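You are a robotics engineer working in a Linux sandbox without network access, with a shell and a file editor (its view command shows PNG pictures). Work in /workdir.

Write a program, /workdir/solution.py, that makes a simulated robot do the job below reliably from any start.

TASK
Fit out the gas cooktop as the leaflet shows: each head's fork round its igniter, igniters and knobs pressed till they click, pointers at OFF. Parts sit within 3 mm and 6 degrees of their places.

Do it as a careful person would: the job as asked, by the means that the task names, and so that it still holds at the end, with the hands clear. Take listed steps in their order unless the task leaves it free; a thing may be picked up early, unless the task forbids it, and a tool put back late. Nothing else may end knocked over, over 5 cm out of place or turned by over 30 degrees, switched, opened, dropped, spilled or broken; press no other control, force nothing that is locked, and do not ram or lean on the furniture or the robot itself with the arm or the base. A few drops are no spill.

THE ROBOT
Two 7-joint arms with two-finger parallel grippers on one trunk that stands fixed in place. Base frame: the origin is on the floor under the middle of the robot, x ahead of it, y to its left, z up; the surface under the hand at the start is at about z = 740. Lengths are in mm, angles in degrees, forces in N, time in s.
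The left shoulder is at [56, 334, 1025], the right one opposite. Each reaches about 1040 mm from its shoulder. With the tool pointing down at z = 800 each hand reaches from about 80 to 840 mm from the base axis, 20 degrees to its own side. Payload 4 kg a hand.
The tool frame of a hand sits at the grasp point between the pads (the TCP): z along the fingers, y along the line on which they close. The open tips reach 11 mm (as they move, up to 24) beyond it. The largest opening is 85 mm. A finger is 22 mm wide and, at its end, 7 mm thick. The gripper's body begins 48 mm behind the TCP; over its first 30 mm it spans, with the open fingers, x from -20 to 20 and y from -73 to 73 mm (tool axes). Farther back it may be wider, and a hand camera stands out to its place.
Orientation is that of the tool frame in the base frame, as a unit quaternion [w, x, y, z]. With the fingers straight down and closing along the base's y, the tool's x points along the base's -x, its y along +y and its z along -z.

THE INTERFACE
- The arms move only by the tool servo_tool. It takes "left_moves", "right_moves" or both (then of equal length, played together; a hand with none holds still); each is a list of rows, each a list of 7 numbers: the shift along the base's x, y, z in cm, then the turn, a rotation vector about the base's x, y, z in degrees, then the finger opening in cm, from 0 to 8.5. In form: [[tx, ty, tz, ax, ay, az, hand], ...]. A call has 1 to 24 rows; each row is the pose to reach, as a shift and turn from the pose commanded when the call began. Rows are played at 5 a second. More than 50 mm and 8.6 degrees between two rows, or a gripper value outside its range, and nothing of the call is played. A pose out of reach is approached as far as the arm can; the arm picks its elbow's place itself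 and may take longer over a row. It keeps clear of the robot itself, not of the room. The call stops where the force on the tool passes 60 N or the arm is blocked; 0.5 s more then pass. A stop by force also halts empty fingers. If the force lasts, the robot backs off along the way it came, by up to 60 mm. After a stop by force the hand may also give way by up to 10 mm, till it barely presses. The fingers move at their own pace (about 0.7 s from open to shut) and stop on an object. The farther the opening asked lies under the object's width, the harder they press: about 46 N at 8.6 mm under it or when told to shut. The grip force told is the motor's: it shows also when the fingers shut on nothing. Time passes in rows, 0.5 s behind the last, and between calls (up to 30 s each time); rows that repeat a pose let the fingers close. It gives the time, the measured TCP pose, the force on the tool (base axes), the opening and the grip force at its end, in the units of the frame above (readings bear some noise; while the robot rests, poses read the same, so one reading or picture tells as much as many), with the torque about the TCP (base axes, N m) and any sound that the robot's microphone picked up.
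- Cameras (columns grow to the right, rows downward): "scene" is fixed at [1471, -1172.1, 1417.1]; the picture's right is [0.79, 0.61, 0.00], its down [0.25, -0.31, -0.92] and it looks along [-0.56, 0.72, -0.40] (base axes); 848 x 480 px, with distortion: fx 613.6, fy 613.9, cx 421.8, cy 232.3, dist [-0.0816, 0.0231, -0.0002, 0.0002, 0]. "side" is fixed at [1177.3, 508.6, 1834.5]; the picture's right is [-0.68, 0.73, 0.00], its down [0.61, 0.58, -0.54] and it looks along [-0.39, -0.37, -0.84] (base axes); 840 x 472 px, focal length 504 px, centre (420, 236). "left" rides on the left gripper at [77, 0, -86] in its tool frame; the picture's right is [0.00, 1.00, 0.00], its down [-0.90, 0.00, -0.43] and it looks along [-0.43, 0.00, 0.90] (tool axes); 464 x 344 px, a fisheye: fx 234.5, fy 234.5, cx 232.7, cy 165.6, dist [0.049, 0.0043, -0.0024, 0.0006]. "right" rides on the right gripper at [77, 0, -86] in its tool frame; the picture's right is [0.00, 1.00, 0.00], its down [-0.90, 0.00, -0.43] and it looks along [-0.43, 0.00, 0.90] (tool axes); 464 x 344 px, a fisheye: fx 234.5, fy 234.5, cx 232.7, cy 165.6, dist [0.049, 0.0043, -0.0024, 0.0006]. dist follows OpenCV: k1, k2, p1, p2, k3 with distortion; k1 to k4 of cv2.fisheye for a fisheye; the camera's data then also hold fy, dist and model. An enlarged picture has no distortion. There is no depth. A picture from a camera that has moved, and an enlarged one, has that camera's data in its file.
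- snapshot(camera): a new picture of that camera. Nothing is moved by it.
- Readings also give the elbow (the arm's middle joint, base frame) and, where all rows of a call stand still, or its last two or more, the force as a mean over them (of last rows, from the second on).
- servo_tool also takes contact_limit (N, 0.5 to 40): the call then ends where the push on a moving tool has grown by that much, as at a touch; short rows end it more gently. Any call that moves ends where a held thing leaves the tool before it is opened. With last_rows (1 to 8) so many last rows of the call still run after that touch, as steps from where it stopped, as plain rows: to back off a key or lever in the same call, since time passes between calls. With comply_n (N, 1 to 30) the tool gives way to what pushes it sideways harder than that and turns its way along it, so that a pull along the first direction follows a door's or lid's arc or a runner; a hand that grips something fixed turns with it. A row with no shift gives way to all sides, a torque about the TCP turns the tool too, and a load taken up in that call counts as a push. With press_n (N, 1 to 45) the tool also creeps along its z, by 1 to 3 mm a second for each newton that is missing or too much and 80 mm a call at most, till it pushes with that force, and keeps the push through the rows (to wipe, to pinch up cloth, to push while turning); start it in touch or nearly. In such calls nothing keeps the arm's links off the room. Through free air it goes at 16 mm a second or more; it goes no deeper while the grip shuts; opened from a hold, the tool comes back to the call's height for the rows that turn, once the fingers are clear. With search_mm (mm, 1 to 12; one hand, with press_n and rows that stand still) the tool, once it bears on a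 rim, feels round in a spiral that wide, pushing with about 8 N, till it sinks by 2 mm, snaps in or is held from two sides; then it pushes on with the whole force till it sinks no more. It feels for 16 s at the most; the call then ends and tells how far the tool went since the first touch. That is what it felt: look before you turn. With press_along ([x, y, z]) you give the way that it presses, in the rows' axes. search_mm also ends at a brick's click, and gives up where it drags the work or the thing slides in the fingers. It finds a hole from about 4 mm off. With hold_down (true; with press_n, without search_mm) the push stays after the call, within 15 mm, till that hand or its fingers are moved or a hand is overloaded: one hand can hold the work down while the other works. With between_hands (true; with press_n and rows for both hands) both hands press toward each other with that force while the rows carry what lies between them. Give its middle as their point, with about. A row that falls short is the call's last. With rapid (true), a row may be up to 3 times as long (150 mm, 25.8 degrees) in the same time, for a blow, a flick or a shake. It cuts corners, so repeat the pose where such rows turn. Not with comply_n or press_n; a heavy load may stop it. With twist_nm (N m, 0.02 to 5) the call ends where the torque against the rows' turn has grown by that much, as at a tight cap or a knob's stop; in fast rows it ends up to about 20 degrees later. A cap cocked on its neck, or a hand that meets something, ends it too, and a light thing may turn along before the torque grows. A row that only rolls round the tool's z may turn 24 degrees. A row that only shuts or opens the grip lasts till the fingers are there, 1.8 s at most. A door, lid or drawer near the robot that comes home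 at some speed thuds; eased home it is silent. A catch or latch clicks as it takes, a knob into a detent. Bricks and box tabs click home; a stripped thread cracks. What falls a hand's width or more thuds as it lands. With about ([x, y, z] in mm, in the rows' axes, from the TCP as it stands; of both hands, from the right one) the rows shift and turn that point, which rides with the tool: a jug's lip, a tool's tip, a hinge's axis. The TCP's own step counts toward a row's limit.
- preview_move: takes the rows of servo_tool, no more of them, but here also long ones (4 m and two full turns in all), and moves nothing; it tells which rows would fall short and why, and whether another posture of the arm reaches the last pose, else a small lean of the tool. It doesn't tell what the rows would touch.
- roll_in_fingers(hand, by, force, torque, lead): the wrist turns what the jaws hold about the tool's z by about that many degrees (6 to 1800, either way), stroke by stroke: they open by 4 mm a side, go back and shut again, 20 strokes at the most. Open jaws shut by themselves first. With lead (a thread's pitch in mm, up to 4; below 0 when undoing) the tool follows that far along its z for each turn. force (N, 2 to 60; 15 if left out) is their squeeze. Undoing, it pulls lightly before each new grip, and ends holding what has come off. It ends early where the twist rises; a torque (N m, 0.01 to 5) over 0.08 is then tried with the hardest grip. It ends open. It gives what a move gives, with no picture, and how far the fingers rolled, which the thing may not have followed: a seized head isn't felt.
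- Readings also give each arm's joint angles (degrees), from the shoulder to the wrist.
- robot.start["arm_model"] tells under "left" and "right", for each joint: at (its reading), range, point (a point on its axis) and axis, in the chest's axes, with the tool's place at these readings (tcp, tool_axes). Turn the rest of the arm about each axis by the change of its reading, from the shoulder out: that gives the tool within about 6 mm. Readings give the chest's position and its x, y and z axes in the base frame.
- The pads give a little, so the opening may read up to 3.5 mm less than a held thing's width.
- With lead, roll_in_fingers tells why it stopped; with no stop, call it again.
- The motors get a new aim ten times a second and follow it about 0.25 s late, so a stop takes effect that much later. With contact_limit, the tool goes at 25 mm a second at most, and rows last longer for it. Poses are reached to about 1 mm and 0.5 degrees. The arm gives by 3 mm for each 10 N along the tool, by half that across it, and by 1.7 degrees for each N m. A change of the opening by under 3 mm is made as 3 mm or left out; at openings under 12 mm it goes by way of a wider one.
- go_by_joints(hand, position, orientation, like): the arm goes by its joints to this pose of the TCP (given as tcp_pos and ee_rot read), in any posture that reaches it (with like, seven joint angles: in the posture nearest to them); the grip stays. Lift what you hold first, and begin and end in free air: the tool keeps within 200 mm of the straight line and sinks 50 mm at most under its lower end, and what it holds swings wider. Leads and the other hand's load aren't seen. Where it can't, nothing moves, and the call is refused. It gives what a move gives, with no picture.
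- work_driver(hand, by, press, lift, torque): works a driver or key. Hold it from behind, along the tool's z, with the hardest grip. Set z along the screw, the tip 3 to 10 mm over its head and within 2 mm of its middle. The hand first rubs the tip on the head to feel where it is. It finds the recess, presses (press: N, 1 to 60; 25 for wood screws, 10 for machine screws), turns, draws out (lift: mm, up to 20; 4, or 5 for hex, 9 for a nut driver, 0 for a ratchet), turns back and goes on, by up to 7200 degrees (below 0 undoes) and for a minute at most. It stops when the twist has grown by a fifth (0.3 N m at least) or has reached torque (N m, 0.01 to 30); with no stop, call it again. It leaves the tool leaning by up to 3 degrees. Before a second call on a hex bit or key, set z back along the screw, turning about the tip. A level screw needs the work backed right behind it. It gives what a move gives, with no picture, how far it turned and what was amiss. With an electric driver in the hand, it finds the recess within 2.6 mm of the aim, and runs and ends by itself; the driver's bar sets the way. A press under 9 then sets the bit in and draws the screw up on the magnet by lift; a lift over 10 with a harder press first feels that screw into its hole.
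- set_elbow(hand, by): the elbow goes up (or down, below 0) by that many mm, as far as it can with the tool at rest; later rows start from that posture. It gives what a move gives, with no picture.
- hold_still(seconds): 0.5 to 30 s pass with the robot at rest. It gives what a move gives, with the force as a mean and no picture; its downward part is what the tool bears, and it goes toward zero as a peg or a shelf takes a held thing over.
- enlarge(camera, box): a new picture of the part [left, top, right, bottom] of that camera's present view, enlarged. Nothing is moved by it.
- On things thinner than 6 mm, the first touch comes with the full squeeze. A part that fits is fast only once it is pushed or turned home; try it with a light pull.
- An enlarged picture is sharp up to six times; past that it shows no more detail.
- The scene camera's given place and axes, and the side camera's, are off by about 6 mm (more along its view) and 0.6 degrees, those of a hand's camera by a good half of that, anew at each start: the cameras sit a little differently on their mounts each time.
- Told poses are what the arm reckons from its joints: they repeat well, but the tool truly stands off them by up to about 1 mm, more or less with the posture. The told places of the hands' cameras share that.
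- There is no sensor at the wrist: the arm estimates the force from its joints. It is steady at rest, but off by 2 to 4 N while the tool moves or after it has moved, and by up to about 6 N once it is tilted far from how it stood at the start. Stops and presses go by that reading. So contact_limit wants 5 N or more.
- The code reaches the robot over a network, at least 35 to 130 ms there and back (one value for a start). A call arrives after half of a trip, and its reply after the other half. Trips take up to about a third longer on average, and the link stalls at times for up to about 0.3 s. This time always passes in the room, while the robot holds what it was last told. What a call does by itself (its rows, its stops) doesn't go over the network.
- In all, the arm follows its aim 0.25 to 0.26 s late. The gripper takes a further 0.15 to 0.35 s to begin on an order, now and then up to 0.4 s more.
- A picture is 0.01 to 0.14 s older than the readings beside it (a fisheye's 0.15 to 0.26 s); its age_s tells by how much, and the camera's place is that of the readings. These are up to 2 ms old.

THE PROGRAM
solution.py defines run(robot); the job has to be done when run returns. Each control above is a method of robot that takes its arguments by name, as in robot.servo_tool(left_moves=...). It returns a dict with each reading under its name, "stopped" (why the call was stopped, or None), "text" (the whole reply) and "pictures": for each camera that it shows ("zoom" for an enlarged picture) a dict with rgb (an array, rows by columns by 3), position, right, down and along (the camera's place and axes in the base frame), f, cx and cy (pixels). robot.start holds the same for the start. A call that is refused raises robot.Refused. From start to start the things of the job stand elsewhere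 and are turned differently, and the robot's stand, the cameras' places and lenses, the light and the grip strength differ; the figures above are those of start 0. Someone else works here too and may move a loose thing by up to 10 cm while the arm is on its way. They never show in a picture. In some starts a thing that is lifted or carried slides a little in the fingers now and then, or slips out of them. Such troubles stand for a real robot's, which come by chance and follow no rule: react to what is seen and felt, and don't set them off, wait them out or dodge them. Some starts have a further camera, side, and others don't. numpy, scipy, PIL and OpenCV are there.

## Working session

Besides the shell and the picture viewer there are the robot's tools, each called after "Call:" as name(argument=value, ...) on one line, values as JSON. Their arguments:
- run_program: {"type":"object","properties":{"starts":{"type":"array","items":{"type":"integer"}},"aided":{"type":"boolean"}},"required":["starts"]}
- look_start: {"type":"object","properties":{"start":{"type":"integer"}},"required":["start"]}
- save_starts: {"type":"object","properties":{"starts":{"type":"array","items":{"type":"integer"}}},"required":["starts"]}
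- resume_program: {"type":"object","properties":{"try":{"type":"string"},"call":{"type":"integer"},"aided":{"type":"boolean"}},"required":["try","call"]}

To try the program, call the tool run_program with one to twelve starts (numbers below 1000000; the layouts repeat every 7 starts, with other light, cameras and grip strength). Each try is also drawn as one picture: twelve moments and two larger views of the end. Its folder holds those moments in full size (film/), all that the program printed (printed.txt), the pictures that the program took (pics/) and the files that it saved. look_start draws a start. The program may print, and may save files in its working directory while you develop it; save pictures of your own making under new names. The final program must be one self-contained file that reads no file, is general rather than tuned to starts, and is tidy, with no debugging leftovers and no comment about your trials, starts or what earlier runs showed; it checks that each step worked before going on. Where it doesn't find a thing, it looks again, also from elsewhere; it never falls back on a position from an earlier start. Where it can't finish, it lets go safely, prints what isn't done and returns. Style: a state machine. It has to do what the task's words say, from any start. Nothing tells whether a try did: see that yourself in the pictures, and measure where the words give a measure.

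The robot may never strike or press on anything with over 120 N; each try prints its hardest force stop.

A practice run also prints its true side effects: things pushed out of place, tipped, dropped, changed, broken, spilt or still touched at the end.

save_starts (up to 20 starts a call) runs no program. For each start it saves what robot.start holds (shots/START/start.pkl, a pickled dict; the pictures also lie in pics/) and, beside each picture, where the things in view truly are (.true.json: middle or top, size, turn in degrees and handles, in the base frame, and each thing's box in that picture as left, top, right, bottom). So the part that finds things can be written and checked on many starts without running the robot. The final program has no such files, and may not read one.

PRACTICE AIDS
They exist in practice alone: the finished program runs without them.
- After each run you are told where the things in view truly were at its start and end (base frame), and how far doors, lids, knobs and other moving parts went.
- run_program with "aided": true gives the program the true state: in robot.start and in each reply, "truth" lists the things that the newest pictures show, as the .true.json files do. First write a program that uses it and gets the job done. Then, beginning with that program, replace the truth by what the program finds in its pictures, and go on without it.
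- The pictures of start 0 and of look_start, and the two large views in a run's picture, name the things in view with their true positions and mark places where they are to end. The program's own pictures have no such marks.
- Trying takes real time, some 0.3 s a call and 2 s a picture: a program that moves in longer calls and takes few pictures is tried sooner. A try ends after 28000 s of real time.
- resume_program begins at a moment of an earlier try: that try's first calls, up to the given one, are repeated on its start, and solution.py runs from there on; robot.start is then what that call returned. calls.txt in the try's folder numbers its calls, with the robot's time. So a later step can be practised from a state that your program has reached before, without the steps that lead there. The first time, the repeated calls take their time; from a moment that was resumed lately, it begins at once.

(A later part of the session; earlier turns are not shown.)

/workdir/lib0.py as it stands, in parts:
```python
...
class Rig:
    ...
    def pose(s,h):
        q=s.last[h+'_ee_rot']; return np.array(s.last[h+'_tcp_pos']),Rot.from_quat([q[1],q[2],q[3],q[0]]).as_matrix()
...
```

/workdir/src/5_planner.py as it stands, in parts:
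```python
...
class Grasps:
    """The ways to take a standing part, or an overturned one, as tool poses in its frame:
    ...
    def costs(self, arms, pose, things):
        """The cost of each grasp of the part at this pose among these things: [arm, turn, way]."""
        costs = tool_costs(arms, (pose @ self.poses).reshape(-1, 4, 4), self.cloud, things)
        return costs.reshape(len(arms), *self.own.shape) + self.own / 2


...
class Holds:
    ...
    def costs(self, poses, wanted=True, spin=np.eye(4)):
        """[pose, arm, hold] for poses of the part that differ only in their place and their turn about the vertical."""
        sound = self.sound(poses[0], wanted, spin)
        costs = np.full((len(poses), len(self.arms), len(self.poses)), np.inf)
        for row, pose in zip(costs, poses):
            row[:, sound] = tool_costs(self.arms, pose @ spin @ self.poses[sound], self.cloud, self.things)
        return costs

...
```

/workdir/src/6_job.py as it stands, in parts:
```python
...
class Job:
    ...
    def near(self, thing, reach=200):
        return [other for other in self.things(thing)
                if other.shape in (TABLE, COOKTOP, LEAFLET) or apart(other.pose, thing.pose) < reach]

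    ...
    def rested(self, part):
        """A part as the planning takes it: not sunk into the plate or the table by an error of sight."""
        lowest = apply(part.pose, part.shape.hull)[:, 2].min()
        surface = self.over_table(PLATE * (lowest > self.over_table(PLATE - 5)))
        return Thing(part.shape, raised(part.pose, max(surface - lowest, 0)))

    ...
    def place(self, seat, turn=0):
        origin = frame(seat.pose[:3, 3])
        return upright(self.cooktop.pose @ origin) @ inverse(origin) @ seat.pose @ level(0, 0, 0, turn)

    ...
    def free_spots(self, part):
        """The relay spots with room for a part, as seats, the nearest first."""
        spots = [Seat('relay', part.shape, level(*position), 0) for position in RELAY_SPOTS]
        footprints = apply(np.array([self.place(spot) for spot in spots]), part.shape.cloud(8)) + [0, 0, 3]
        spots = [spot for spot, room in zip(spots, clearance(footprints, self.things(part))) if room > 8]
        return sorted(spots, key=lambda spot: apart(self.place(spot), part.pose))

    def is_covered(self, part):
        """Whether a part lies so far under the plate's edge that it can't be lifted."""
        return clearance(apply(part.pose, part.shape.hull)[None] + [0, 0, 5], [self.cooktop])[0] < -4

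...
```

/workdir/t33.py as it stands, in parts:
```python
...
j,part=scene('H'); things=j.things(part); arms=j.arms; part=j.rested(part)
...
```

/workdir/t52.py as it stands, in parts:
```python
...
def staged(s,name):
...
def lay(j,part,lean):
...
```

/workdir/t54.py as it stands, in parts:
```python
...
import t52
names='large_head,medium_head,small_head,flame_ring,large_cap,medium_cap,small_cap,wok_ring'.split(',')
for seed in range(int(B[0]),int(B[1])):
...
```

```bash
cd /workdir && cat > t55.py <<'E'
import sys; B=sys.argv[1:]; sys.argv=['x']
from t52 import *
import t52
names='large_head,medium_head,small_head,flame_ring,large_cap,medium_cap,small_cap,wok_ring'.split(',')
for seed in map(int,B):
    t52.rng=np.random.default_rng(seed); j,seat,part=staged(seed%7,names[seed%8].replace('_',' ')); lay(j,part,180)
    g=Grasps(part.shape,True); picks=g.costs(j.arms,j.rested(part).pose,j.near(part,400))
    print(seed,part.shape.name,part.pose[:3,3].round(),'own',np.isfinite(g.own).sum(0),'picks',picks.min((1,2)),'spots',[j.place(s)[:3,3].round() for s in j.free_spots(part)], 'covered',j.is_covered(part))
    print('   near',[(o.shape.name,o.pose[:3,3].round()) for o in j.near(part,130)][3:])
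E
python3 t55.py 5 8 17 19 4; cat src/2_shapes.py | sed -n 1,250p
```

```text
5 medium cap [557. 283. 753.] own [72 72 72 72 72 72 72 72] picks [ 0.24 15.68] spots [array([635., 318., 740.]), array([682., 137., 786.]), array([737., 426., 740.]), array([819., 535., 740.]), array([819.,   5., 786.]), array([750., -69., 786.]), array([ 757., -134.,  786.]), array([ 756., -194.,  786.])] covered False
   near [('small cap', array([500., 277., 740.]))]
8 large head [ 484. -315.  752.] own [42 40 42 40 40 40 40 40] picks [22.34  0.7 ] spots [array([ 495., -318.,  740.]), array([ 695., -318.,  740.]), array([ 775., -318.,  740.]), array([ 725., -108.,  786.]), array([717., -43., 786.]), array([775., 562., 740.])] covered False
   near [('small head', array([ 589., -259.,  740.])), ('large cap', array([ 412., -279.,  740.]))]
17 medium head [ 591. -362.  752.] own [38 36 38 36 36 34 36 36] picks [37.29  0.22] spots [array([ 589., -333.,  740.]), array([ 737., -135.,  786.]), array([735., -69., 786.]), array([809.,  -0., 786.]), array([845., 528., 740.])] covered False
   near []
19 flame ring [677.  88. 800.] own [72 72 72 72 72 72 72 72] picks [0.02 0.49] spots [array([682., 137., 786.]), array([819.,   5., 786.]), array([750., -69., 786.]), array([ 757., -134.,  786.]), array([ 756., -194.,  786.]), array([819., 535., 740.])] covered False
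   near [('igniter', array([748.,  91., 788.])), ('medium head', array([581.,  94., 794.])), ('small head', array([781.,  90., 794.]))]
4 large cap [ 797. -250.  753.] own [72 72 72 72 72 72 72 72] picks [ inf 5.75] spots [array([ 771., -179.,  786.]), array([ 832., -325.,  740.]), array([ 752., -330.,  740.]), array([ 767., -119.,  786.]), array([ 652., -337.,  740.]), array([755., -55., 786.]), array([ 552., -344.,  740.]), array([817.,  25., 786.]), array([669., 145., 786.]), array([786., 334., 740.]), array([506., 314., 740.]), array([698., 438., 740.]), array([691., 547., 740.])] covered False
   near []
# ---------------------------------------------------------------- the things of the job

# Parts have their origin in the middle of their underside; +y is the fork's or the pointer's side.
# symmetry: the turn after which a part is the same again (5 for round ones); size: its radius;
# top: radius and height of a spot on its upper face; width: what the jaws close on;
# low: how near to its underside the finger tips go; grips: (x, heading) of the places to take it by;
# turns: in how many steps round its axis these repeat; bands: heights at which to take it when it has fallen;
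# leans: how it may lean when it is let go, and still come to stand; flat: it won't stay lying on its side.

PLATE = 46.0
BURNERS = {'large': (-105, 75, 31), 'medium': (105, 110, 26), 'small': (105, -90, 21)}   # x, y, radius
PLAY = 9.0          # how much wider than a part the jaws open
SPINDLES = [(-171, -160), (-109, -160), (-47, -160)]


class Part(Shape):
    symmetry, grips, turns, bands, leans, flat = 5, [(0, 0)], 72, [], (0, 30, 55, 72), True

    def hull(self):
        """Points on which it may rest, whichever way up."""
        return np.vstack([self.cloud(4), self.edges[::2, :3]])


def cooktop_shape():
    """Origin in the middle of the plate's top; +y is its back, where the OFF marks lie."""
    s = Shape('cooktop')
    s.box((-220, -220, -4), (220, 220, 0))
    s.box(*BODY.bounds)
    for z in (0, -4):
        s.marks.line((220, -210, z), (220, 210, z), step=4)
    s.marks.fourfold()
    for x, y, r in BURNERS.values():
        s.ring(0, r + 3, 0, 8, (x, y))
        s.ring(0, 8, 8, 13.7, (x, y))
        s.rim(r + 29.9, 0, (x, y), outline=True)
        s.rim(r + 2, 8, (x, y))
        s.rim(6.5, 13.7, (x, y))
        s.rim(3.2, 13.7, (x, y))
        socket = (x, y + r + 12)
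        s.ring(4.5, 7.5, 0, 8.5, socket)
        for radius, z in ((4.3, 8.2), (5.6, 9.5), (7.5, 8.7)):
            s.rim(radius, z, socket)
        for dx, dy in itertools.product((-85.5, 85.5), repeat=2):
            cup = (x + dx, y + dy)
            s.ring(8, 10.5, 0, 4, cup)
            for radius, z, side in ((10.3, 0, 1), (10.4, 3.3, -1), (6.1, 0, -1), (6.2, 1.9, 1)):
                s.rim(radius, z, cup, side)
    for spindle in SPINDLES:
        s.ring(0, 3, 0, 17.5, spindle)
        s.rim(2, 18, spindle)
        s.rim(3, 17, spindle)
        s.rim(3, 0, spindle, side=1)
    return s


def igniter_shape():
    s = Part('igniter', top=(3, 28), size=6.1, height=33, width=12.4, low=10,
             bands=[12, 19, 23], leans=[0], flat=False)
    s.ring(0, 4, 0, 7)
    s.ring(0, 6.1, 7, 27)
    s.ring(0, 1.3, 27, 32.3)
    s.rim(4.7, 28.2)
    s.rim(6.2, 26.7, outline=True)
    s.rim(6.2, 7.3, side=1)
    s.rim(1.2, 32.3)
    s.flanks = [(3.9, 0.3, 4, 7), (6.1, 7.3, 6.1, 26.7), (1.2, 28.2, 1.2, 32.3)]
    return s


def head_shape(size):
    r = BURNERS[size][2]
    s = Part(size + ' head', size=r + 17, height=12, width=2 * r, low=1.5,
             symmetry=360, bands=[6, 10.5])
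    s.ring(r - 6, r, 0, 12)
    s.ring(8.9, r - 6, 0, 5.2)
    s.rim(r - 0.5, 12, outline=True)
    s.rim(r - 5, 12, outline=True)
    s.rim(8.9, 5.2, outline=True)
    s.flanks = [(r - 0.4, 0, r, 12), (10.9, 0, 8.9, 2)]
    for side in (-1, 1):
        s.box((side * 8.4, r - 4, 0), (side * 11.4, r + 17, 4.5))
        for out in (-side, side):
            top, bottom = side * 9.95 + out * 0.95, side * 9.95 + out * 1.35
            s.line((top, r + 1, 4.5), (top, r + 16, 4.5), step=1.5, facing=(out, 0, 2))
            s.line((bottom, r + 1, 0), (bottom, r + 16, 0), step=1.5, facing=(out, 0, -1))
    return s


def flame_ring_shape():
    s = Part('flame ring', size=31, height=14, width=62, low=5.5, bands=[10])
    s.ring(25, 31, 5, 14)
    s.ring(20, 23.5, 0, 7.5)
    s.rim(30.4, 14, outline=True)
    s.rim(26, 14, outline=True)
    s.rim(19.9, 7.5, outline=True)
    s.rim(23.4, 7.7)
    s.flanks = [(30.6, 6, 31, 14), (23.5, 0, 23.5, 5), (19.8, 0, 19.8, 2)]
    return s


def cap_shape(size):
    r = BURNERS[size][2] + 2
    s = Part(size + ' cap', dark=True, top=(r / 2, 13), size=r, height=13, width=2 * r, low=3, bands=[8])
    s.ring(0, r - 9, 0, 5)
    s.ring(0, r - 0.1, 5, 11.5)
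    s.ring(0, r - 1.5, 11.5, 13)
    s.rim(r - 1.5, 13)
    s.rim(r - 0.1, 11.4, outline=True)
    s.rim(r - 0.1, 6.6, side=1)
    s.flanks = [(r - 0.1, 6.6, r - 0.1, 11.4), (r - 10.3, 0, r - 8.7, 2), (r - 8.6, 5, r - 8.7, 2)]
    return s


def knob_shape():
    s = Part('knob', top=(10, 25), size=19, height=25, width=35.5, low=2.5, symmetry=360,
             grips=[(0, 22.5)], turns=8, bands=[9, 18], leans=(0, 25), flat=False)
    s.ring(0, 19, 0, 13.5)
    s.ring(0, 17.5, 13.5, 23.3)
    s.ring(0, 16, 23.3, 25)
    s.rim(16, 25, outline=True)
    for radius, z in ((17.5, 23.4), (17.5, 14), (19, 0)):
        s.rim(radius, z, side=1)
    for x in (-1.4, 1.4):
        s.line((x, 3.5, 25), (x, 15, 25), step=1)
    s.flanks = [(19, 0, 17.5, 14), (17.5, 14, 17.5, 23.4), (5, 0, 3.3, 2)]
    return s


def grate_shape():
    s = Part('grate', dark=True, top=(55, 52), size=128, height=52, width=8, low=39, symmetry=90,
             grips=[(37, 0), (37, 180)], turns=4)
    s.box((26, -4, 41.5), (84, 4, 52))
    s.box((77, -4, 28), (90, 4, 45))
    s.box((81, -90, 22.5), (90, 90, 28.5))
    s.box((81.5, 81.5, 0), (89.5, 89.5, 23))
    for side in (-1, 1):
        s.line((27, side * 4, 52), (81, side * 4, 52), step=4, outline=True)
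        s.line((35, side * 4, 41.5), (72, side * 4, 41.5), step=4, facing=(0, side, 0))
        for sign in (-1, 1):
            x = 85.5 + sign * 4.6
            s.line((x, side * 8, 28.5), (x, side * 78, 28.5), step=6, facing=(-sign, 0, 0), outline=True)
            s.line((x, side * 8, 22.7), (x, side * 78, 22.7), step=6, facing=(sign, 0, 0))
    s.line((26, -3, 52), (26, 3, 52), step=2)
    s.fourfold()
    return s


def wok_ring_shape():
    s = Part('wok ring', dark=True, top=(56, 24), size=58, height=24, width=8, low=8.5, symmetry=90,
             grips=[(54, 90), (54, -90)])
    inner = [(51.5, 6), (44, 27.5), (27.5, 44), (6, 51.5)]
    outer = [(57.7, 6.5), (49.3, 30.7), (30.7, 49.3), (6.5, 57.7)]
    for side, corners in ((-1, inner), (1, outer)):
        for a, b in zip(corners, corners[1:]):
            s.line((*a, 0), (*b, 0), facing=(side * (b[1] - a[1]), side * (a[0] - b[0]), 0))
        radius = corners[0][0] + side * 0.5
        s.line((radius, -4.5, 6.3), (radius, 4.5, 6.3), step=1.5, facing=(side, 0, 0))
    s.fourfold()
    s.ring(51, 58, 6.3, 21.3)
    s.ring(54, 58, 21.3, 24)
    s.rim(58, 24, outline=True)
    s.rim(51, 21.3, outline=True)
    s.flanks = [(58, 6.3, 58, 24)]
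    return s


def rack_shape():
    s = Shape('rack', size=71, height=14, symmetry=180)
    for side in (-1, 1):
        s.box((-68, side * 4.5, 0), (68, side * 16, 14))
        for near, far in ((4.5, 40.5), (49.5, 68)):
            s.box((side * near, -16, 0), (side * far, 16, 14))
        s.line((-67, side * 16, 14), (67, side * 16, 14), step=6, outline=True)
        s.line((side * 68, -15, 14), (side * 68, 15, 14), step=2, outline=True)
    for x in (-45, 0, 45):
        s.marks.rim(4.4, 14, (x, 0))
    return s


def leaflet_shape():
    """The sheet on its stand; origin in the middle of its lower edge, from which it leans toward +y."""
    s = Shape('leaflet')
    for z in range(0, 260, 26):
        s.box((-216, z * 0.577 - 8, z), (216, 200, z + 26))
    s.line((-210, -5, 0), (210, -5, 0), step=12, facing=(0, -0.5, -0.87))
    for side in (-1, 1):
        s.line((side * 210, -5, 0), (side * 210, 143.5, 257), step=6, facing=(side, 0, 0))
    return s


def posts_shape():
    """Room beside the shoulders, in the base frame, that the elbows keep out of: the bench has a post there."""
    s = Shape('posts')
    for side in (-1, 1):
        s.ring(0, 85, 0, 2000, (65, side * 545))
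    return s


def tip_reach(opening):
    """How far the finger tips stand beyond the TCP."""
    return np.sqrt(57.5 ** 2 - (opening / 2 - 5.7) ** 2) - 33


def hand_shape(opening):
    """The gripper in its tool frame; its edges are those of the pads' sides that face the camera."""
    s = Shape('hand')
    half, tip = opening / 2, tip_reach(opening)
    for side in (-1, 1):
        s.box((-11, side * half, tip - 37.5), (11, side * (half + 7), tip))
        s.box((-8, side * (half + 7), tip - 45), (8, side * (half + 13), tip - 9))
        s.box((-14, side * (half + 3), tip - 55), (14, side * (half + 26), tip - 43))
        s.box((-20, side * min(half, half / 2 + 6), -80), (20, side * (half + 32), tip - 48))
        for y in (1.46, 6.54):
            s.line((11, side * (half + y), tip - 33), (11, side * (half + y), tip - 5), step=2)
        for x, z in ((9.54, tip - 1.46), (11, tip - 37.5)):
            s.line((x, side * (half + 2), z), (x, side * (half + 5.5), z), step=0.7)
        s.line((-5, side * half, tip), (5, side * half, tip), step=1.5)
        s.line((-11, side * half, tip - 25), (-11, side * half, tip - 6), step=2)
    s.box((-30, -42, -150), (30, 42, -70))
    return s


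def hand_cloud(width):
    """Points over the hand, its camera and the wrist: open round `width`, as deep as when shut on it."""
    s = hand_shape(width + PLAY)
    s.box((30, -35, -135), (102, 35, -72))
    s.box((-48, -48, -350), (48, 48, -150))
    return s.cloud(4.0) + [0, 0, tip_reach(width) - tip_reach(width + PLAY)]


TABLE = Shape('table', boxes=np.array([[-2000.0, -2000, -100, 2000, 2000, 0]]))
BODY = Shape('cooktop body', boxes=np.array([[-200, -200, -PLATE, 200, 200, 0]]))
COOKTOP, RACK, LEAFLET, POSTS = cooktop_shape(), rack_shape(), leaflet_shape(), posts_shape()
IGNITER, FLAME_RING, KNOB = igniter_shape(), flame_ring_shape(), knob_shape()
GRATE, WOK_RING = grate_shape(), wok_ring_shape()
HEADS = {size: head_shape(size) for size in BURNERS}
CAPS = {size: cap_shape(size) for size in BURNERS}


def rivals(shape):
    """The parts that could be mistaken for this one."""
    kinds = [*HEADS.values(), FLAME_RING], CAPS.values()
    return [rival for kind in kinds if shape in kind for rival in kind if rival is not shape]
```

```bash
cd /workdir && cat ed.py && cat src/1_geometry.py | sed -n 1,135p
```

```text
def sub(f,a,b,cnt=1):
    f={'1':'src/1_geometry.py','2':'src/2_shapes.py','3':'src/3_vision.py','4':'src/4_arms.py','5':'src/5_planner.py','6':'src/6_job.py'}.get(f,f)
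    s=open(f).read(); assert a in s,(f,a); open(f,'w').write(s.replace(a,b,cnt))
def between(f,a,b,new):
    f={'1':'src/1_geometry.py','2':'src/2_shapes.py','3':'src/3_vision.py','4':'src/4_arms.py','5':'src/5_planner.py','6':'src/6_job.py'}.get(f,f)
    s=open(f).read(); i=s.index(a); j=s.index(b,i); open(f,'w').write(s[:i]+new+s[j:])
"""Fits out a gas cooktop in the leaflet's order: igniters, heads, flame ring, caps, knobs, grates, wok ring.

The hand cameras find each thing by fitting the edges of its shape to their pictures. The state machine (Job) moves
one part at a time: approach, grasp, carry, align, seat, release, check. A part that is not where it should be is
searched for, stood up if it has fallen, and taken again.
"""
import functools
import heapq
import itertools

import cv2
import numpy as np
from scipy import fft
from scipy.optimize import linear_sum_assignment
from scipy.spatial.transform import Rotation


# ---------------------------------------------------------------- frames (mm, degrees)

def frame(position=(0, 0, 0), turn=(0, 0, 0)):
    """4x4 pose from a position and a rotation vector."""
    pose = np.eye(4)
    pose[:3, :3] = Rotation.from_rotvec(np.array(turn, float), degrees=True).as_matrix()
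    pose[:3, 3] = position
    return pose


def level(x, y, z, yaw=0.0):
    return frame((x, y, z), (0, 0, yaw))


def inverse(pose):
    return np.linalg.inv(pose)


def apply(pose, points):
    """Points moved by a pose, or by each of a stack of poses."""
    turned = np.asarray(points, float) @ np.swapaxes(pose[..., :3, :3], -1, -2)
    return turned + (pose[:3, 3] if pose.ndim == 2 else pose[:, None, :3, 3])


def shifted(pose, shift):
    return frame(shift) @ pose


def raised(pose, height):
    return shifted(pose, (0, 0, height))


def turn_between(start, end):
    return Rotation.from_matrix(end[:3, :3] @ start[:3, :3].T).as_rotvec(degrees=True)


def blend(start, end, part):
    pose = frame(turn=turn_between(start, end) * part) @ start
    pose[:3, 3] = start[:3, 3] + (end[:3, 3] - start[:3, 3]) * part
    return pose


def yaw_of(pose):
    return np.degrees(np.arctan2(pose[1, 0] - pose[0, 1], pose[0, 0] + pose[1, 1]))


def lean_of(pose):
    return np.degrees(np.arccos(np.clip(pose[2, 2], -1, 1)))


def wrap(angle, period=360.0):
    return (angle + period / 2) % period - period / 2


def upright(pose):
    return level(*pose[:3, 3], yaw_of(pose))


def apart(a, b):
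    """Horizontal distance between two poses."""
    return np.linalg.norm(a[:2, 3] - b[:2, 3])


def alike(a, b, distance, angle):
    return np.linalg.norm((a - b)[:3, 3]) < distance and np.linalg.norm(turn_between(a, b)) < angle


def tool_pose(position, heading, tilt):
    """Fingers down with the camera toward `heading`, the tips leaning that way by `tilt`."""
    return level(*position, heading) @ frame(turn=(0, -tilt, 0)) @ frame(turn=(180, 0, 0))


def heading_of(tool):
    return np.degrees(np.arctan2(tool[..., 0, 1], -tool[..., 1, 1]))


def tilt_of(tool):
    return np.degrees(np.arctan2(tool[..., 2, 0], -tool[..., 2, 2]))


def eased(tools, part=1.0):
    """Tool poses with their tilt brought back into the usual range, or so much of the way."""
    change = (np.clip(tilt_of(tools), 0, 35) - tilt_of(tools)) * part
    tools = tools.copy()
    tools[..., :3, :3] @= Rotation.from_rotvec(np.multiply.outer(change, [0, 1, 0]), degrees=True).as_matrix()
    return tools


def unit(v):
    return v / np.maximum(np.linalg.norm(v, axis=-1, keepdims=True), 1e-9)


# ---------------------------------------------------------------- shapes

class Shape:
    """A body in its own frame: solids that block the view and the hand, and the edges that show."""
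    dark = False

    def __init__(self, name, **facts):
        self.name = name
        self.rings = np.zeros((0, 6))      # x, y, inner radius, outer radius, bottom, top
        self.boxes = np.zeros((0, 6))      # low corner, high corner
        self.edges = np.zeros((0, 10))     # point, direction, side it shows from, seen from all round
        self.flanks = []                   # round walls: radius and height at the lower and the upper end
        self.__dict__.update(facts)

    def marks(self):
        """More edges that may show on it, but are no good for finding it."""
        return Shape('marks')

    def ring(self, inner, outer, bottom, top, at=(0, 0)):
        self.rings = np.vstack([self.rings, [*at, inner, outer, bottom, top]])

    def box(self, a, b):
        self.boxes = np.vstack([self.boxes, [*np.minimum(a, b), *np.maximum(a, b)]])

    def add_edges(self, points, directions, facing, outline):
```

```bash
cd /workdir && cat src/3_vision.py
```

```text
# ---------------------------------------------------------------- vision

def sample(image, pixels):
    """Bilinear samples at an array of pixels with two leading axes."""
    pixels = np.asarray(pixels, np.float32)
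    return cv2.remap(image, pixels[..., 0], pixels[..., 1], cv2.INTER_LINEAR, borderMode=cv2.BORDER_REPLICATE)


def edge_field(lab, soft):
    """Edge directions as doubled angles, so that polarity is lost; strong edges all count alike."""
    dx = cv2.Sobel(lab, cv2.CV_32F, 1, 0, scale=1 / 8)
    dy = cv2.Sobel(lab, cv2.CV_32F, 0, 1, scale=1 / 8)
    xx, yy, xy = (dx * dx).sum(2), (dy * dy).sum(2), (dx * dy).sum(2)
    return np.dstack([xx - yy, 2 * xy]) / (xx + yy + soft ** 2)[..., None]


def doubled(normals):
    return np.stack([normals[..., 0] ** 2 - normals[..., 1] ** 2, 2 * normals[..., 0] * normals[..., 1]], -1)


class View:
    """An enlarged picture (a pinhole image), the camera's pose and the hand that stands in its way."""

    def __init__(self, picture, camera, hand):
        self.rgb = np.asarray(picture['rgb'], np.float32) / 255
        self.lab = cv2.GaussianBlur(cv2.cvtColor(self.rgb, cv2.COLOR_RGB2Lab), (0, 0), 1.0)
        self.focal, self.centre = picture['f'], np.array([picture['cx'], picture['cy']]) - 0.5
        self.camera, self.eye, self.hand = camera, camera[:3, 3], hand

    def project(self, points):
        local = (points - self.eye) @ self.camera[:3, :3]
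        return local[..., :2] / np.maximum(local[..., 2:], 1e-3) * self.focal + self.centre

    def scale(self, points):
        """Pixels per mm at these points."""
        return self.focal / np.maximum((points - self.eye) @ self.camera[:3, 2], 1)

    def normals(self, points, directions):
        along = unit(self.project(points + directions * 0.1) - self.project(points))
        return np.stack([-along[..., 1], along[..., 0]], -1)

    def shows(self, points, others=(), margin=1.0):
        pixels = self.project(points)
        seen = ((pixels > 3) & (pixels < np.array(self.rgb.shape[1::-1]) - 4)).all(1)
        for thing in (self.hand, *others):
            if thing is not None and thing.shape is not TABLE and seen.any():
                seen[seen] = ~thing.hides(points[seen], self.eye, margin)
        return seen

    def edges(self, thing, others=()):
        """The edge points of a thing that this view shows, in the thing's frame."""
        edges = thing.shape.seen_from(apply(inverse(thing.pose), self.eye))
        return edges[self.shows(apply(thing.pose, edges[:, :3]), others)]

    def unexplained(self, things):
        """A mask of the picture that is 0 on what these things account for, and 1 elsewhere."""
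        mask = np.ones(self.rgb.shape[:2], np.float32)
        for thing in things:
            edges = np.vstack([self.edges(thing), self.edges(Thing(thing.shape.marks, thing.pose))])
            if len(edges):
                ends = np.stack([apply(thing.pose, edges[:, :3] + edges[:, 3:6] * along) for along in (-2.2, 2.2)], 1)
                cv2.polylines(mask, np.int32(self.project(ends).round()), False, 0,
                              int(2 * np.median(self.scale(ends))) + 1)
                if isinstance(thing.shape, Part) and thing.shape.size < 50:
                    outline = cv2.convexHull(np.int32(self.project(apply(thing.pose, thing.shape.hull)).round()))
                    cv2.fillConvexPoly(mask, outline, 0)
        return mask

    @functools.lru_cache(8)
    def field(self, blur):
        return cv2.GaussianBlur(edge_field(self.lab, 1.5), (0, 0), blur)

    def find_edges(self, pixels, normals, window):
        """Offset along each normal to the likeliest edge within `window` pixels, and its strength."""
        reach = int(np.ceil(window.max() * 2)) + 2
        steps = np.arange(-reach, reach + 1) / 2
        line = pixels[:, None] + normals[:, None] * steps[:, None]
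        along = normals[:, None, ::-1] * [1, -1]
        profile = sum(sample(self.lab, line + along * k) for k in (-1.5, 0, 1.5)) / 3
        slope = np.linalg.norm(profile[:, 2:] - profile[:, :-2], axis=2)
        before, peak, after, steps = slope[:, :-2], slope[:, 1:-1], slope[:, 2:], steps[2:-2]
        score = peak / (peak + 2) * np.exp(-(steps / window[:, None]) ** 2)
        score[(peak < before) | (peak < after) | (np.abs(steps) > window[:, None])] = 0
        best = np.arange(len(pixels)), score.argmax(1)
        bend = np.minimum(before[best] - 2 * peak[best] + after[best], -1e-6)
        offset = steps[best[1]] + np.clip((before[best] - after[best]) / bend / 4, -0.25, 0.25)
        return offset, peak[best] * (score[best] > 0)

    def brightness(self, thing):
        """The median brightness of a part's top, from 0 to 1."""
        radius, z = thing.shape.top
        angles = np.radians(np.arange(0, 360, 90 if thing.shape is GRATE else 30))
        points = apply(thing.pose, np.c_[radius * np.cos(angles), radius * np.sin(angles), z + 0 * angles])
        points = points[self.shows(points)]
        return np.median(sample(self.rgb, self.project(points)[None])[0].max(1)) if len(points) else 1.0


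def measure(thing, views, others, window):
    """For each edge point in view: where it is, how a shift moves it across the edge in the picture,
    how far off the edge was found (mm), the edge's strength and the size of a pixel (mm)."""
    rows = [np.zeros((0, 9))]
    for view in views:
        edges = view.edges(thing, others)
        if len(edges):
            points = apply(thing.pose, edges[:, :3])
            normals = view.normals(points, edges[:, 3:6] @ thing.pose[:3, :3].T)
            pixels, scale = view.project(points), view.scale(points)
            offset, strength = view.find_edges(pixels, normals, np.maximum(window * scale, 2))
            moves = [((view.project(points + axis * 0.1) - pixels) * normals).sum(1) * 10 for axis in np.eye(3)]
            rows.append(np.c_[points, np.transpose(moves / scale), offset / scale, strength, 1 / scale])
    return np.vstack(rows)


def fit(thing, views, sigma, others=(), axes=None, windows=(1.6, 1.0, 0.6)):
    """Pull a thing's edges onto those in the pictures and return the share of them that match.

    sigma: how well its pose is known along and about `axes` (its own place with base axes by default)."""
    axes = frame(thing.pose[:3, 3]) if axes is None else axes
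    start, change = inverse(axes) @ thing.pose, np.zeros(6)
    for window in windows:
        rows = measure(thing, views, others, window)
        if len(rows) < 8:
            return 0.0
        moves, (offset, strength, pixel) = rows[:, 3:6] @ axes[:3, :3], rows[:, 6:].T
        slopes = np.c_[moves, np.radians(np.cross(apply(inverse(axes), rows[:, :3]), moves))]
        noise = np.hypot(0.08, 0.35 * pixel)
        trust = (strength / (strength + 1.5)) ** 2 * min(1, 25 / len(rows)) / noise ** 2
        prior, step = np.asarray(sigma, float) ** -2, np.zeros(6)
        for _ in range(5):
            weight = trust / (1 + ((offset - slopes @ step) / np.maximum(window / 3, noise)) ** 2)
            normal = slopes.T @ (slopes * weight[:, None]) + np.diag(prior)
            step = np.linalg.solve(normal, slopes.T @ (weight * offset) - prior * change)
        change = change + step
        thing.pose = axes @ frame(change[:3], change[3:]) @ start
    return np.mean((strength > 0.8) & (np.abs(offset - slopes @ step) < np.hypot(0.3, 0.8 * pixel)))


def choose(thing, views, poses, blur, others=(), reluctance=0.0):
    """Put the thing at that one of the poses where its edges run best along those in the pictures.

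    reluctance: the share by which a turned pose has to match better than the present one."""
    poses, score = np.array(poses), 0
    for view in views:
        edges = view.edges(thing, others)
        edges = edges[::1 + len(edges) // 250]
        if len(edges):
            points = apply(poses, edges[:, :3])
            normals = view.normals(points, edges[:, 3:6] @ np.swapaxes(poses[:, :3, :3], 1, 2))
            width = blur * np.median(view.scale(points[0]))
            field = view.field(round(max(width, 0.5), 1))
            score = score + (sample(field, view.project(points)) * doubled(normals)).sum((1, 2))
    if np.any(score):
        turned, _, _, moved = np.linalg.norm(poses - thing.pose, axis=1).T
        doubt = 0.1 * moved / max(moved.max(), 1) + reluctance * np.minimum(np.degrees(turned) / 2, 1)
        thing.pose = poses[np.argmax(score * (1 - doubt))]


def choose_sheet(thing, views, poses, others):
    """Put a sheet at that one of the poses where its edges best part white paper from the brown table."""
    poses, edges, score = np.array(poses), thing.shape.edges, 0
    for view in views:
        brown = np.clip(4 - 5 * view.rgb.min(2) / np.maximum(view.rgb.max(2), 0.1), 0, 1)
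        inside, outside = (apply(poses, edges[:, :3] + edges[:, 6:9] * out) for out in (-5, 5))
        seen = view.shows(outside.reshape(-1, 3), others, 4).reshape(len(poses), -1)
        score = score + (seen * (sample(brown, view.project(outside)) - sample(brown, view.project(inside)))).sum(1)
    thing.pose = poses[np.argmax(score)]


def spread(reach, step):
    return np.arange(-round(reach / step), round(reach / step) + 1) * step


def around(pose, reach, step, turn=0, turn_step=1):
    """Poses on a level grid about a pose."""
    turned = [pose @ level(0, 0, 0, yaw) for yaw in spread(turn, turn_step)]
    shifts = np.zeros((len(spread(reach, step)) ** 2, 1, 4, 4))
    shifts[:, 0, :2, 3] = list(itertools.product(spread(reach, step), repeat=2))
    return (np.array(turned) + shifts).reshape(-1, 4, 4)


class Plan:
    """The edges that some views show of a level rectangle, looked at from straight above,
    less those of the known things."""

    def __init__(self, views, low, high, step, known=()):
        self.views, self.masks, self.step, self.layers = views, [view.unexplained(known) for view in views], step, {}
        self.grid = np.dstack(np.meshgrid(np.arange(low[0], high[0], step), np.arange(low[1], high[1], step)))

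    def layer(self, z):
        if z not in self.layers:
            points = np.dstack([self.grid, np.full(self.grid.shape[:2], z)])
            field, total = 0, 1e-12
            for view, mask in zip(self.views, self.masks):
                coarse = points[::4, ::4]
                seen = view.shows(coarse.reshape(-1, 3)).reshape(coarse.shape[:2]).astype(np.float32)
                seen = cv2.resize(seen, points.shape[1::-1]) > 0.99
                weight = seen * unit(view.eye - points)[..., 2] ** 8
                shrink = self.step * np.median(view.scale(coarse))
                lab = cv2.GaussianBlur(view.lab, (0, 0), shrink / 2) if shrink > 2 else view.lab
                pixels = view.project(points)
                field = field + edge_field(sample(lab, pixels), 2.5) * (weight * sample(mask, pixels))[..., None]
                total = total + weight
            self.layers[z] = (field / total[..., None]).astype(np.float32)
        return self.layers[z]

    def matches(self, shape, z, yaws, count):
        """The best `count` places for a shape that stands at height z, as (score, pose)."""
        edges = shape.edges[shape.edges[:, 9] > 0]
        half = int(np.hypot(*edges[:, :2].T).max() / self.step) + 2
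        scores = []
        for yaw in yaws:
            turn, score = level(0, 0, 0, yaw), 0
            for height in np.unique(edges[:, 2]):
                rows = edges[edges[:, 2] == height]
                cells = np.round(apply(turn, rows[:, :3])[:, :2] / self.step).astype(int) + half
                kernel = np.zeros((2 * half + 1, 2 * half + 1, 2), np.float32)
                np.add.at(kernel, (cells[:, 1], cells[:, 0]), -doubled(apply(turn, rows[:, 3:6])))
                layer = self.layer(round(z + height))
                for k in range(2):
                    score = score + cv2.filter2D(layer[..., k], -1, kernel[..., k], borderType=cv2.BORDER_CONSTANT)
            scores.append(score / len(edges))
        best, which, found = np.max(scores, 0), np.argmax(scores, 0), []
        for _ in range(count):
            row, column = np.unravel_index(best.argmax(), best.shape)
            found.append((best[row, column], level(*self.grid[row, column], z, yaws[which[row, column]])))
            cv2.circle(best, (int(column), int(row)), max(half // 2, 6), -1, -1)
        return found


def attitudes(shape):
    """The ways a part may lie, as poses with its middle at the origin."""
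    step, most, spins = (7, 28, np.arange(0, 90, 3)) if shape is GRATE else (10, 180, [0])
    return [level(0, 0, 0, toward) @ frame(turn=(0, lean, 0)) @ level(0, 0, -shape.height / 2, spin - toward)
            for lean in np.arange(0, most + 1, step) for spin in spins
            for toward in np.linspace(0, 360, max(round(360 * np.sin(np.radians(lean)) / step), 1), endpoint=False)]


def likelihood(pose):
    """Parts seldom turn right over, and from below they look much like a part of their top."""
    return 1 - 0.2 * np.clip(lean_of(pose) / 45 - 2, 0, 1)


def find_anyhow(shape, views, centre, reach, heights, step, known):
    """Scores and poses, the best first, of a part in any attitude with its middle within `reach` of centre (x, y).

    The edges that it would show in each attitude are slid over plans of the views at each of the heights."""
    count, spectra = fft.next_fast_len(int(2 * (reach + shape.size + 8) / step)), []
    for view in views:
        plan = Plan([view], centre - count * step / 2, centre + (count - 1) * step / 2, step, known)
        spectra.append(fft.fft2([cv2.GaussianBlur(plan.layer(z), (0, 0), 0.8) @ np.complex64([1, 1j])
                                 for z in heights]))
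    inside, found = np.abs(plan.grid - centre).max(2) <= reach, []
    for attitude in attitudes(shape):
        total, length = 0, 0
        for view, spectrum in zip(views, spectra):
            eye = view.eye - [*centre, np.mean(heights)]
            edges = shape.seen_from(apply(inverse(attitude), eye))
            ends = [apply(attitude, edges[:, :3] + edges[:, 3:6] * along) for along in (0, 0.1)]
            points, ahead = [eye[:2] + (end - eye)[:, :2] * eye[2] / (eye[2] - end[:, 2:]) for end in ends]
            cells, kernel = np.round(points / step).astype(int), np.zeros((count, count), np.complex64)
            kernel[cells[:, 1], cells[:, 0]] = -doubled(unit(ahead - points)) @ [1, 1j]
            total, length = total + spectrum * fft.fft2(kernel).conj(), length + np.count_nonzero(kernel)
        for score, z in zip(fft.ifft2(total).real * inside / np.sqrt(length), heights):
            cell = np.unravel_index(score.argmax(), score.shape)
            found.append((score[cell] * likelihood(attitude), shifted(attitude, (*plan.grid[cell], z))))
    return sorted(found, key=lambda item: -item[0])[:600]


def could_rest(thing, others, slack):
    """Whether a part is within `slack` of resting on the other things, and not inside them."""
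    points = apply(thing.pose, thing.shape.hull)
    lifted = points + [0, 0, slack]
    return (not any(other.hides(lifted, lifted + 0.01, -slack / 2).any() for other in others)
            and any(other.hides(points, points - [0, 0, slack], 2).any() for other in others))


def best_few(shape, found, others, count, distance, angle):
    """The first of the scored poses in which a part could rest, and that differ by some distance or angle."""
    few = []
    for score, pose in found:
        if len(few) < count and all(
                np.linalg.norm((shape.middle(pose) - shape.middle(other)) * [1, 1, 0.4]) > distance
                or pose[:3, 2] @ other[:3, 2] < np.cos(np.radians(angle)) for _, other in few):
            few += [(score, pose)] if could_rest(Thing(shape, pose), others, 8) else []
    return few


def matching(thing, views, others):
    """For each edge point in view, whether the pictures have an edge there, and the level direction across it."""
    rows = measure(thing, views, others, 0.8)
    offset, strength, pixel = rows[:, 6:].T
    return (strength > 0.8) & (np.abs(offset) < np.hypot(0.3, 0.8 * pixel)), unit(rows[:, 3:5])


def agreement(thing, views, others):
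    """How well and how plentifully the pictures bear out a thing's edges."""
    matches, _ = matching(thing, views, others)
    return matches.sum() ** 4 / max(len(matches), 1) ** 3 * likelihood(thing.pose)


def convincing(thing, views, others):
    """Whether enough of a thing's edges show, in every direction and not just along some straight line."""
    matches, across = matching(thing, views, others)
    weights = (across @ np.transpose([level(0, 0, 0, yaw)[:2, 0] for yaw in range(0, 180, 15)])) ** 4
    return matches.sum() > 90 and matches.mean() > 0.6 and (matches @ weights > 0.4 * weights.sum(0)).all()


def settle(thing, views, others):
    """Fit a part in all six ways from a rough pose with any spin."""
    def refit(*windows):
        fit(thing, views, (3, 3, 5, 7, 7, 7), others, frame(thing.shape.middle(thing.pose)), windows)

    refit(2.5, 1.6, 1.0)
    if thing.shape.symmetry > 5 and thing.shape is not GRATE:
        spun = [Thing(thing.shape, thing.pose @ level(0, 0, 0, spin)) for spin in range(0, thing.shape.symmetry, 30)]
        for trial in spun:
            choose(trial, views, around(trial.pose, 0, 1, 16, 2), 0.5, others)
        thing.pose = max(spun, key=lambda trial: (could_rest(trial, others, 4), agreement(trial, views, others))).pose
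    refit(1.4, 0.9, 0.6)
    return thing
```

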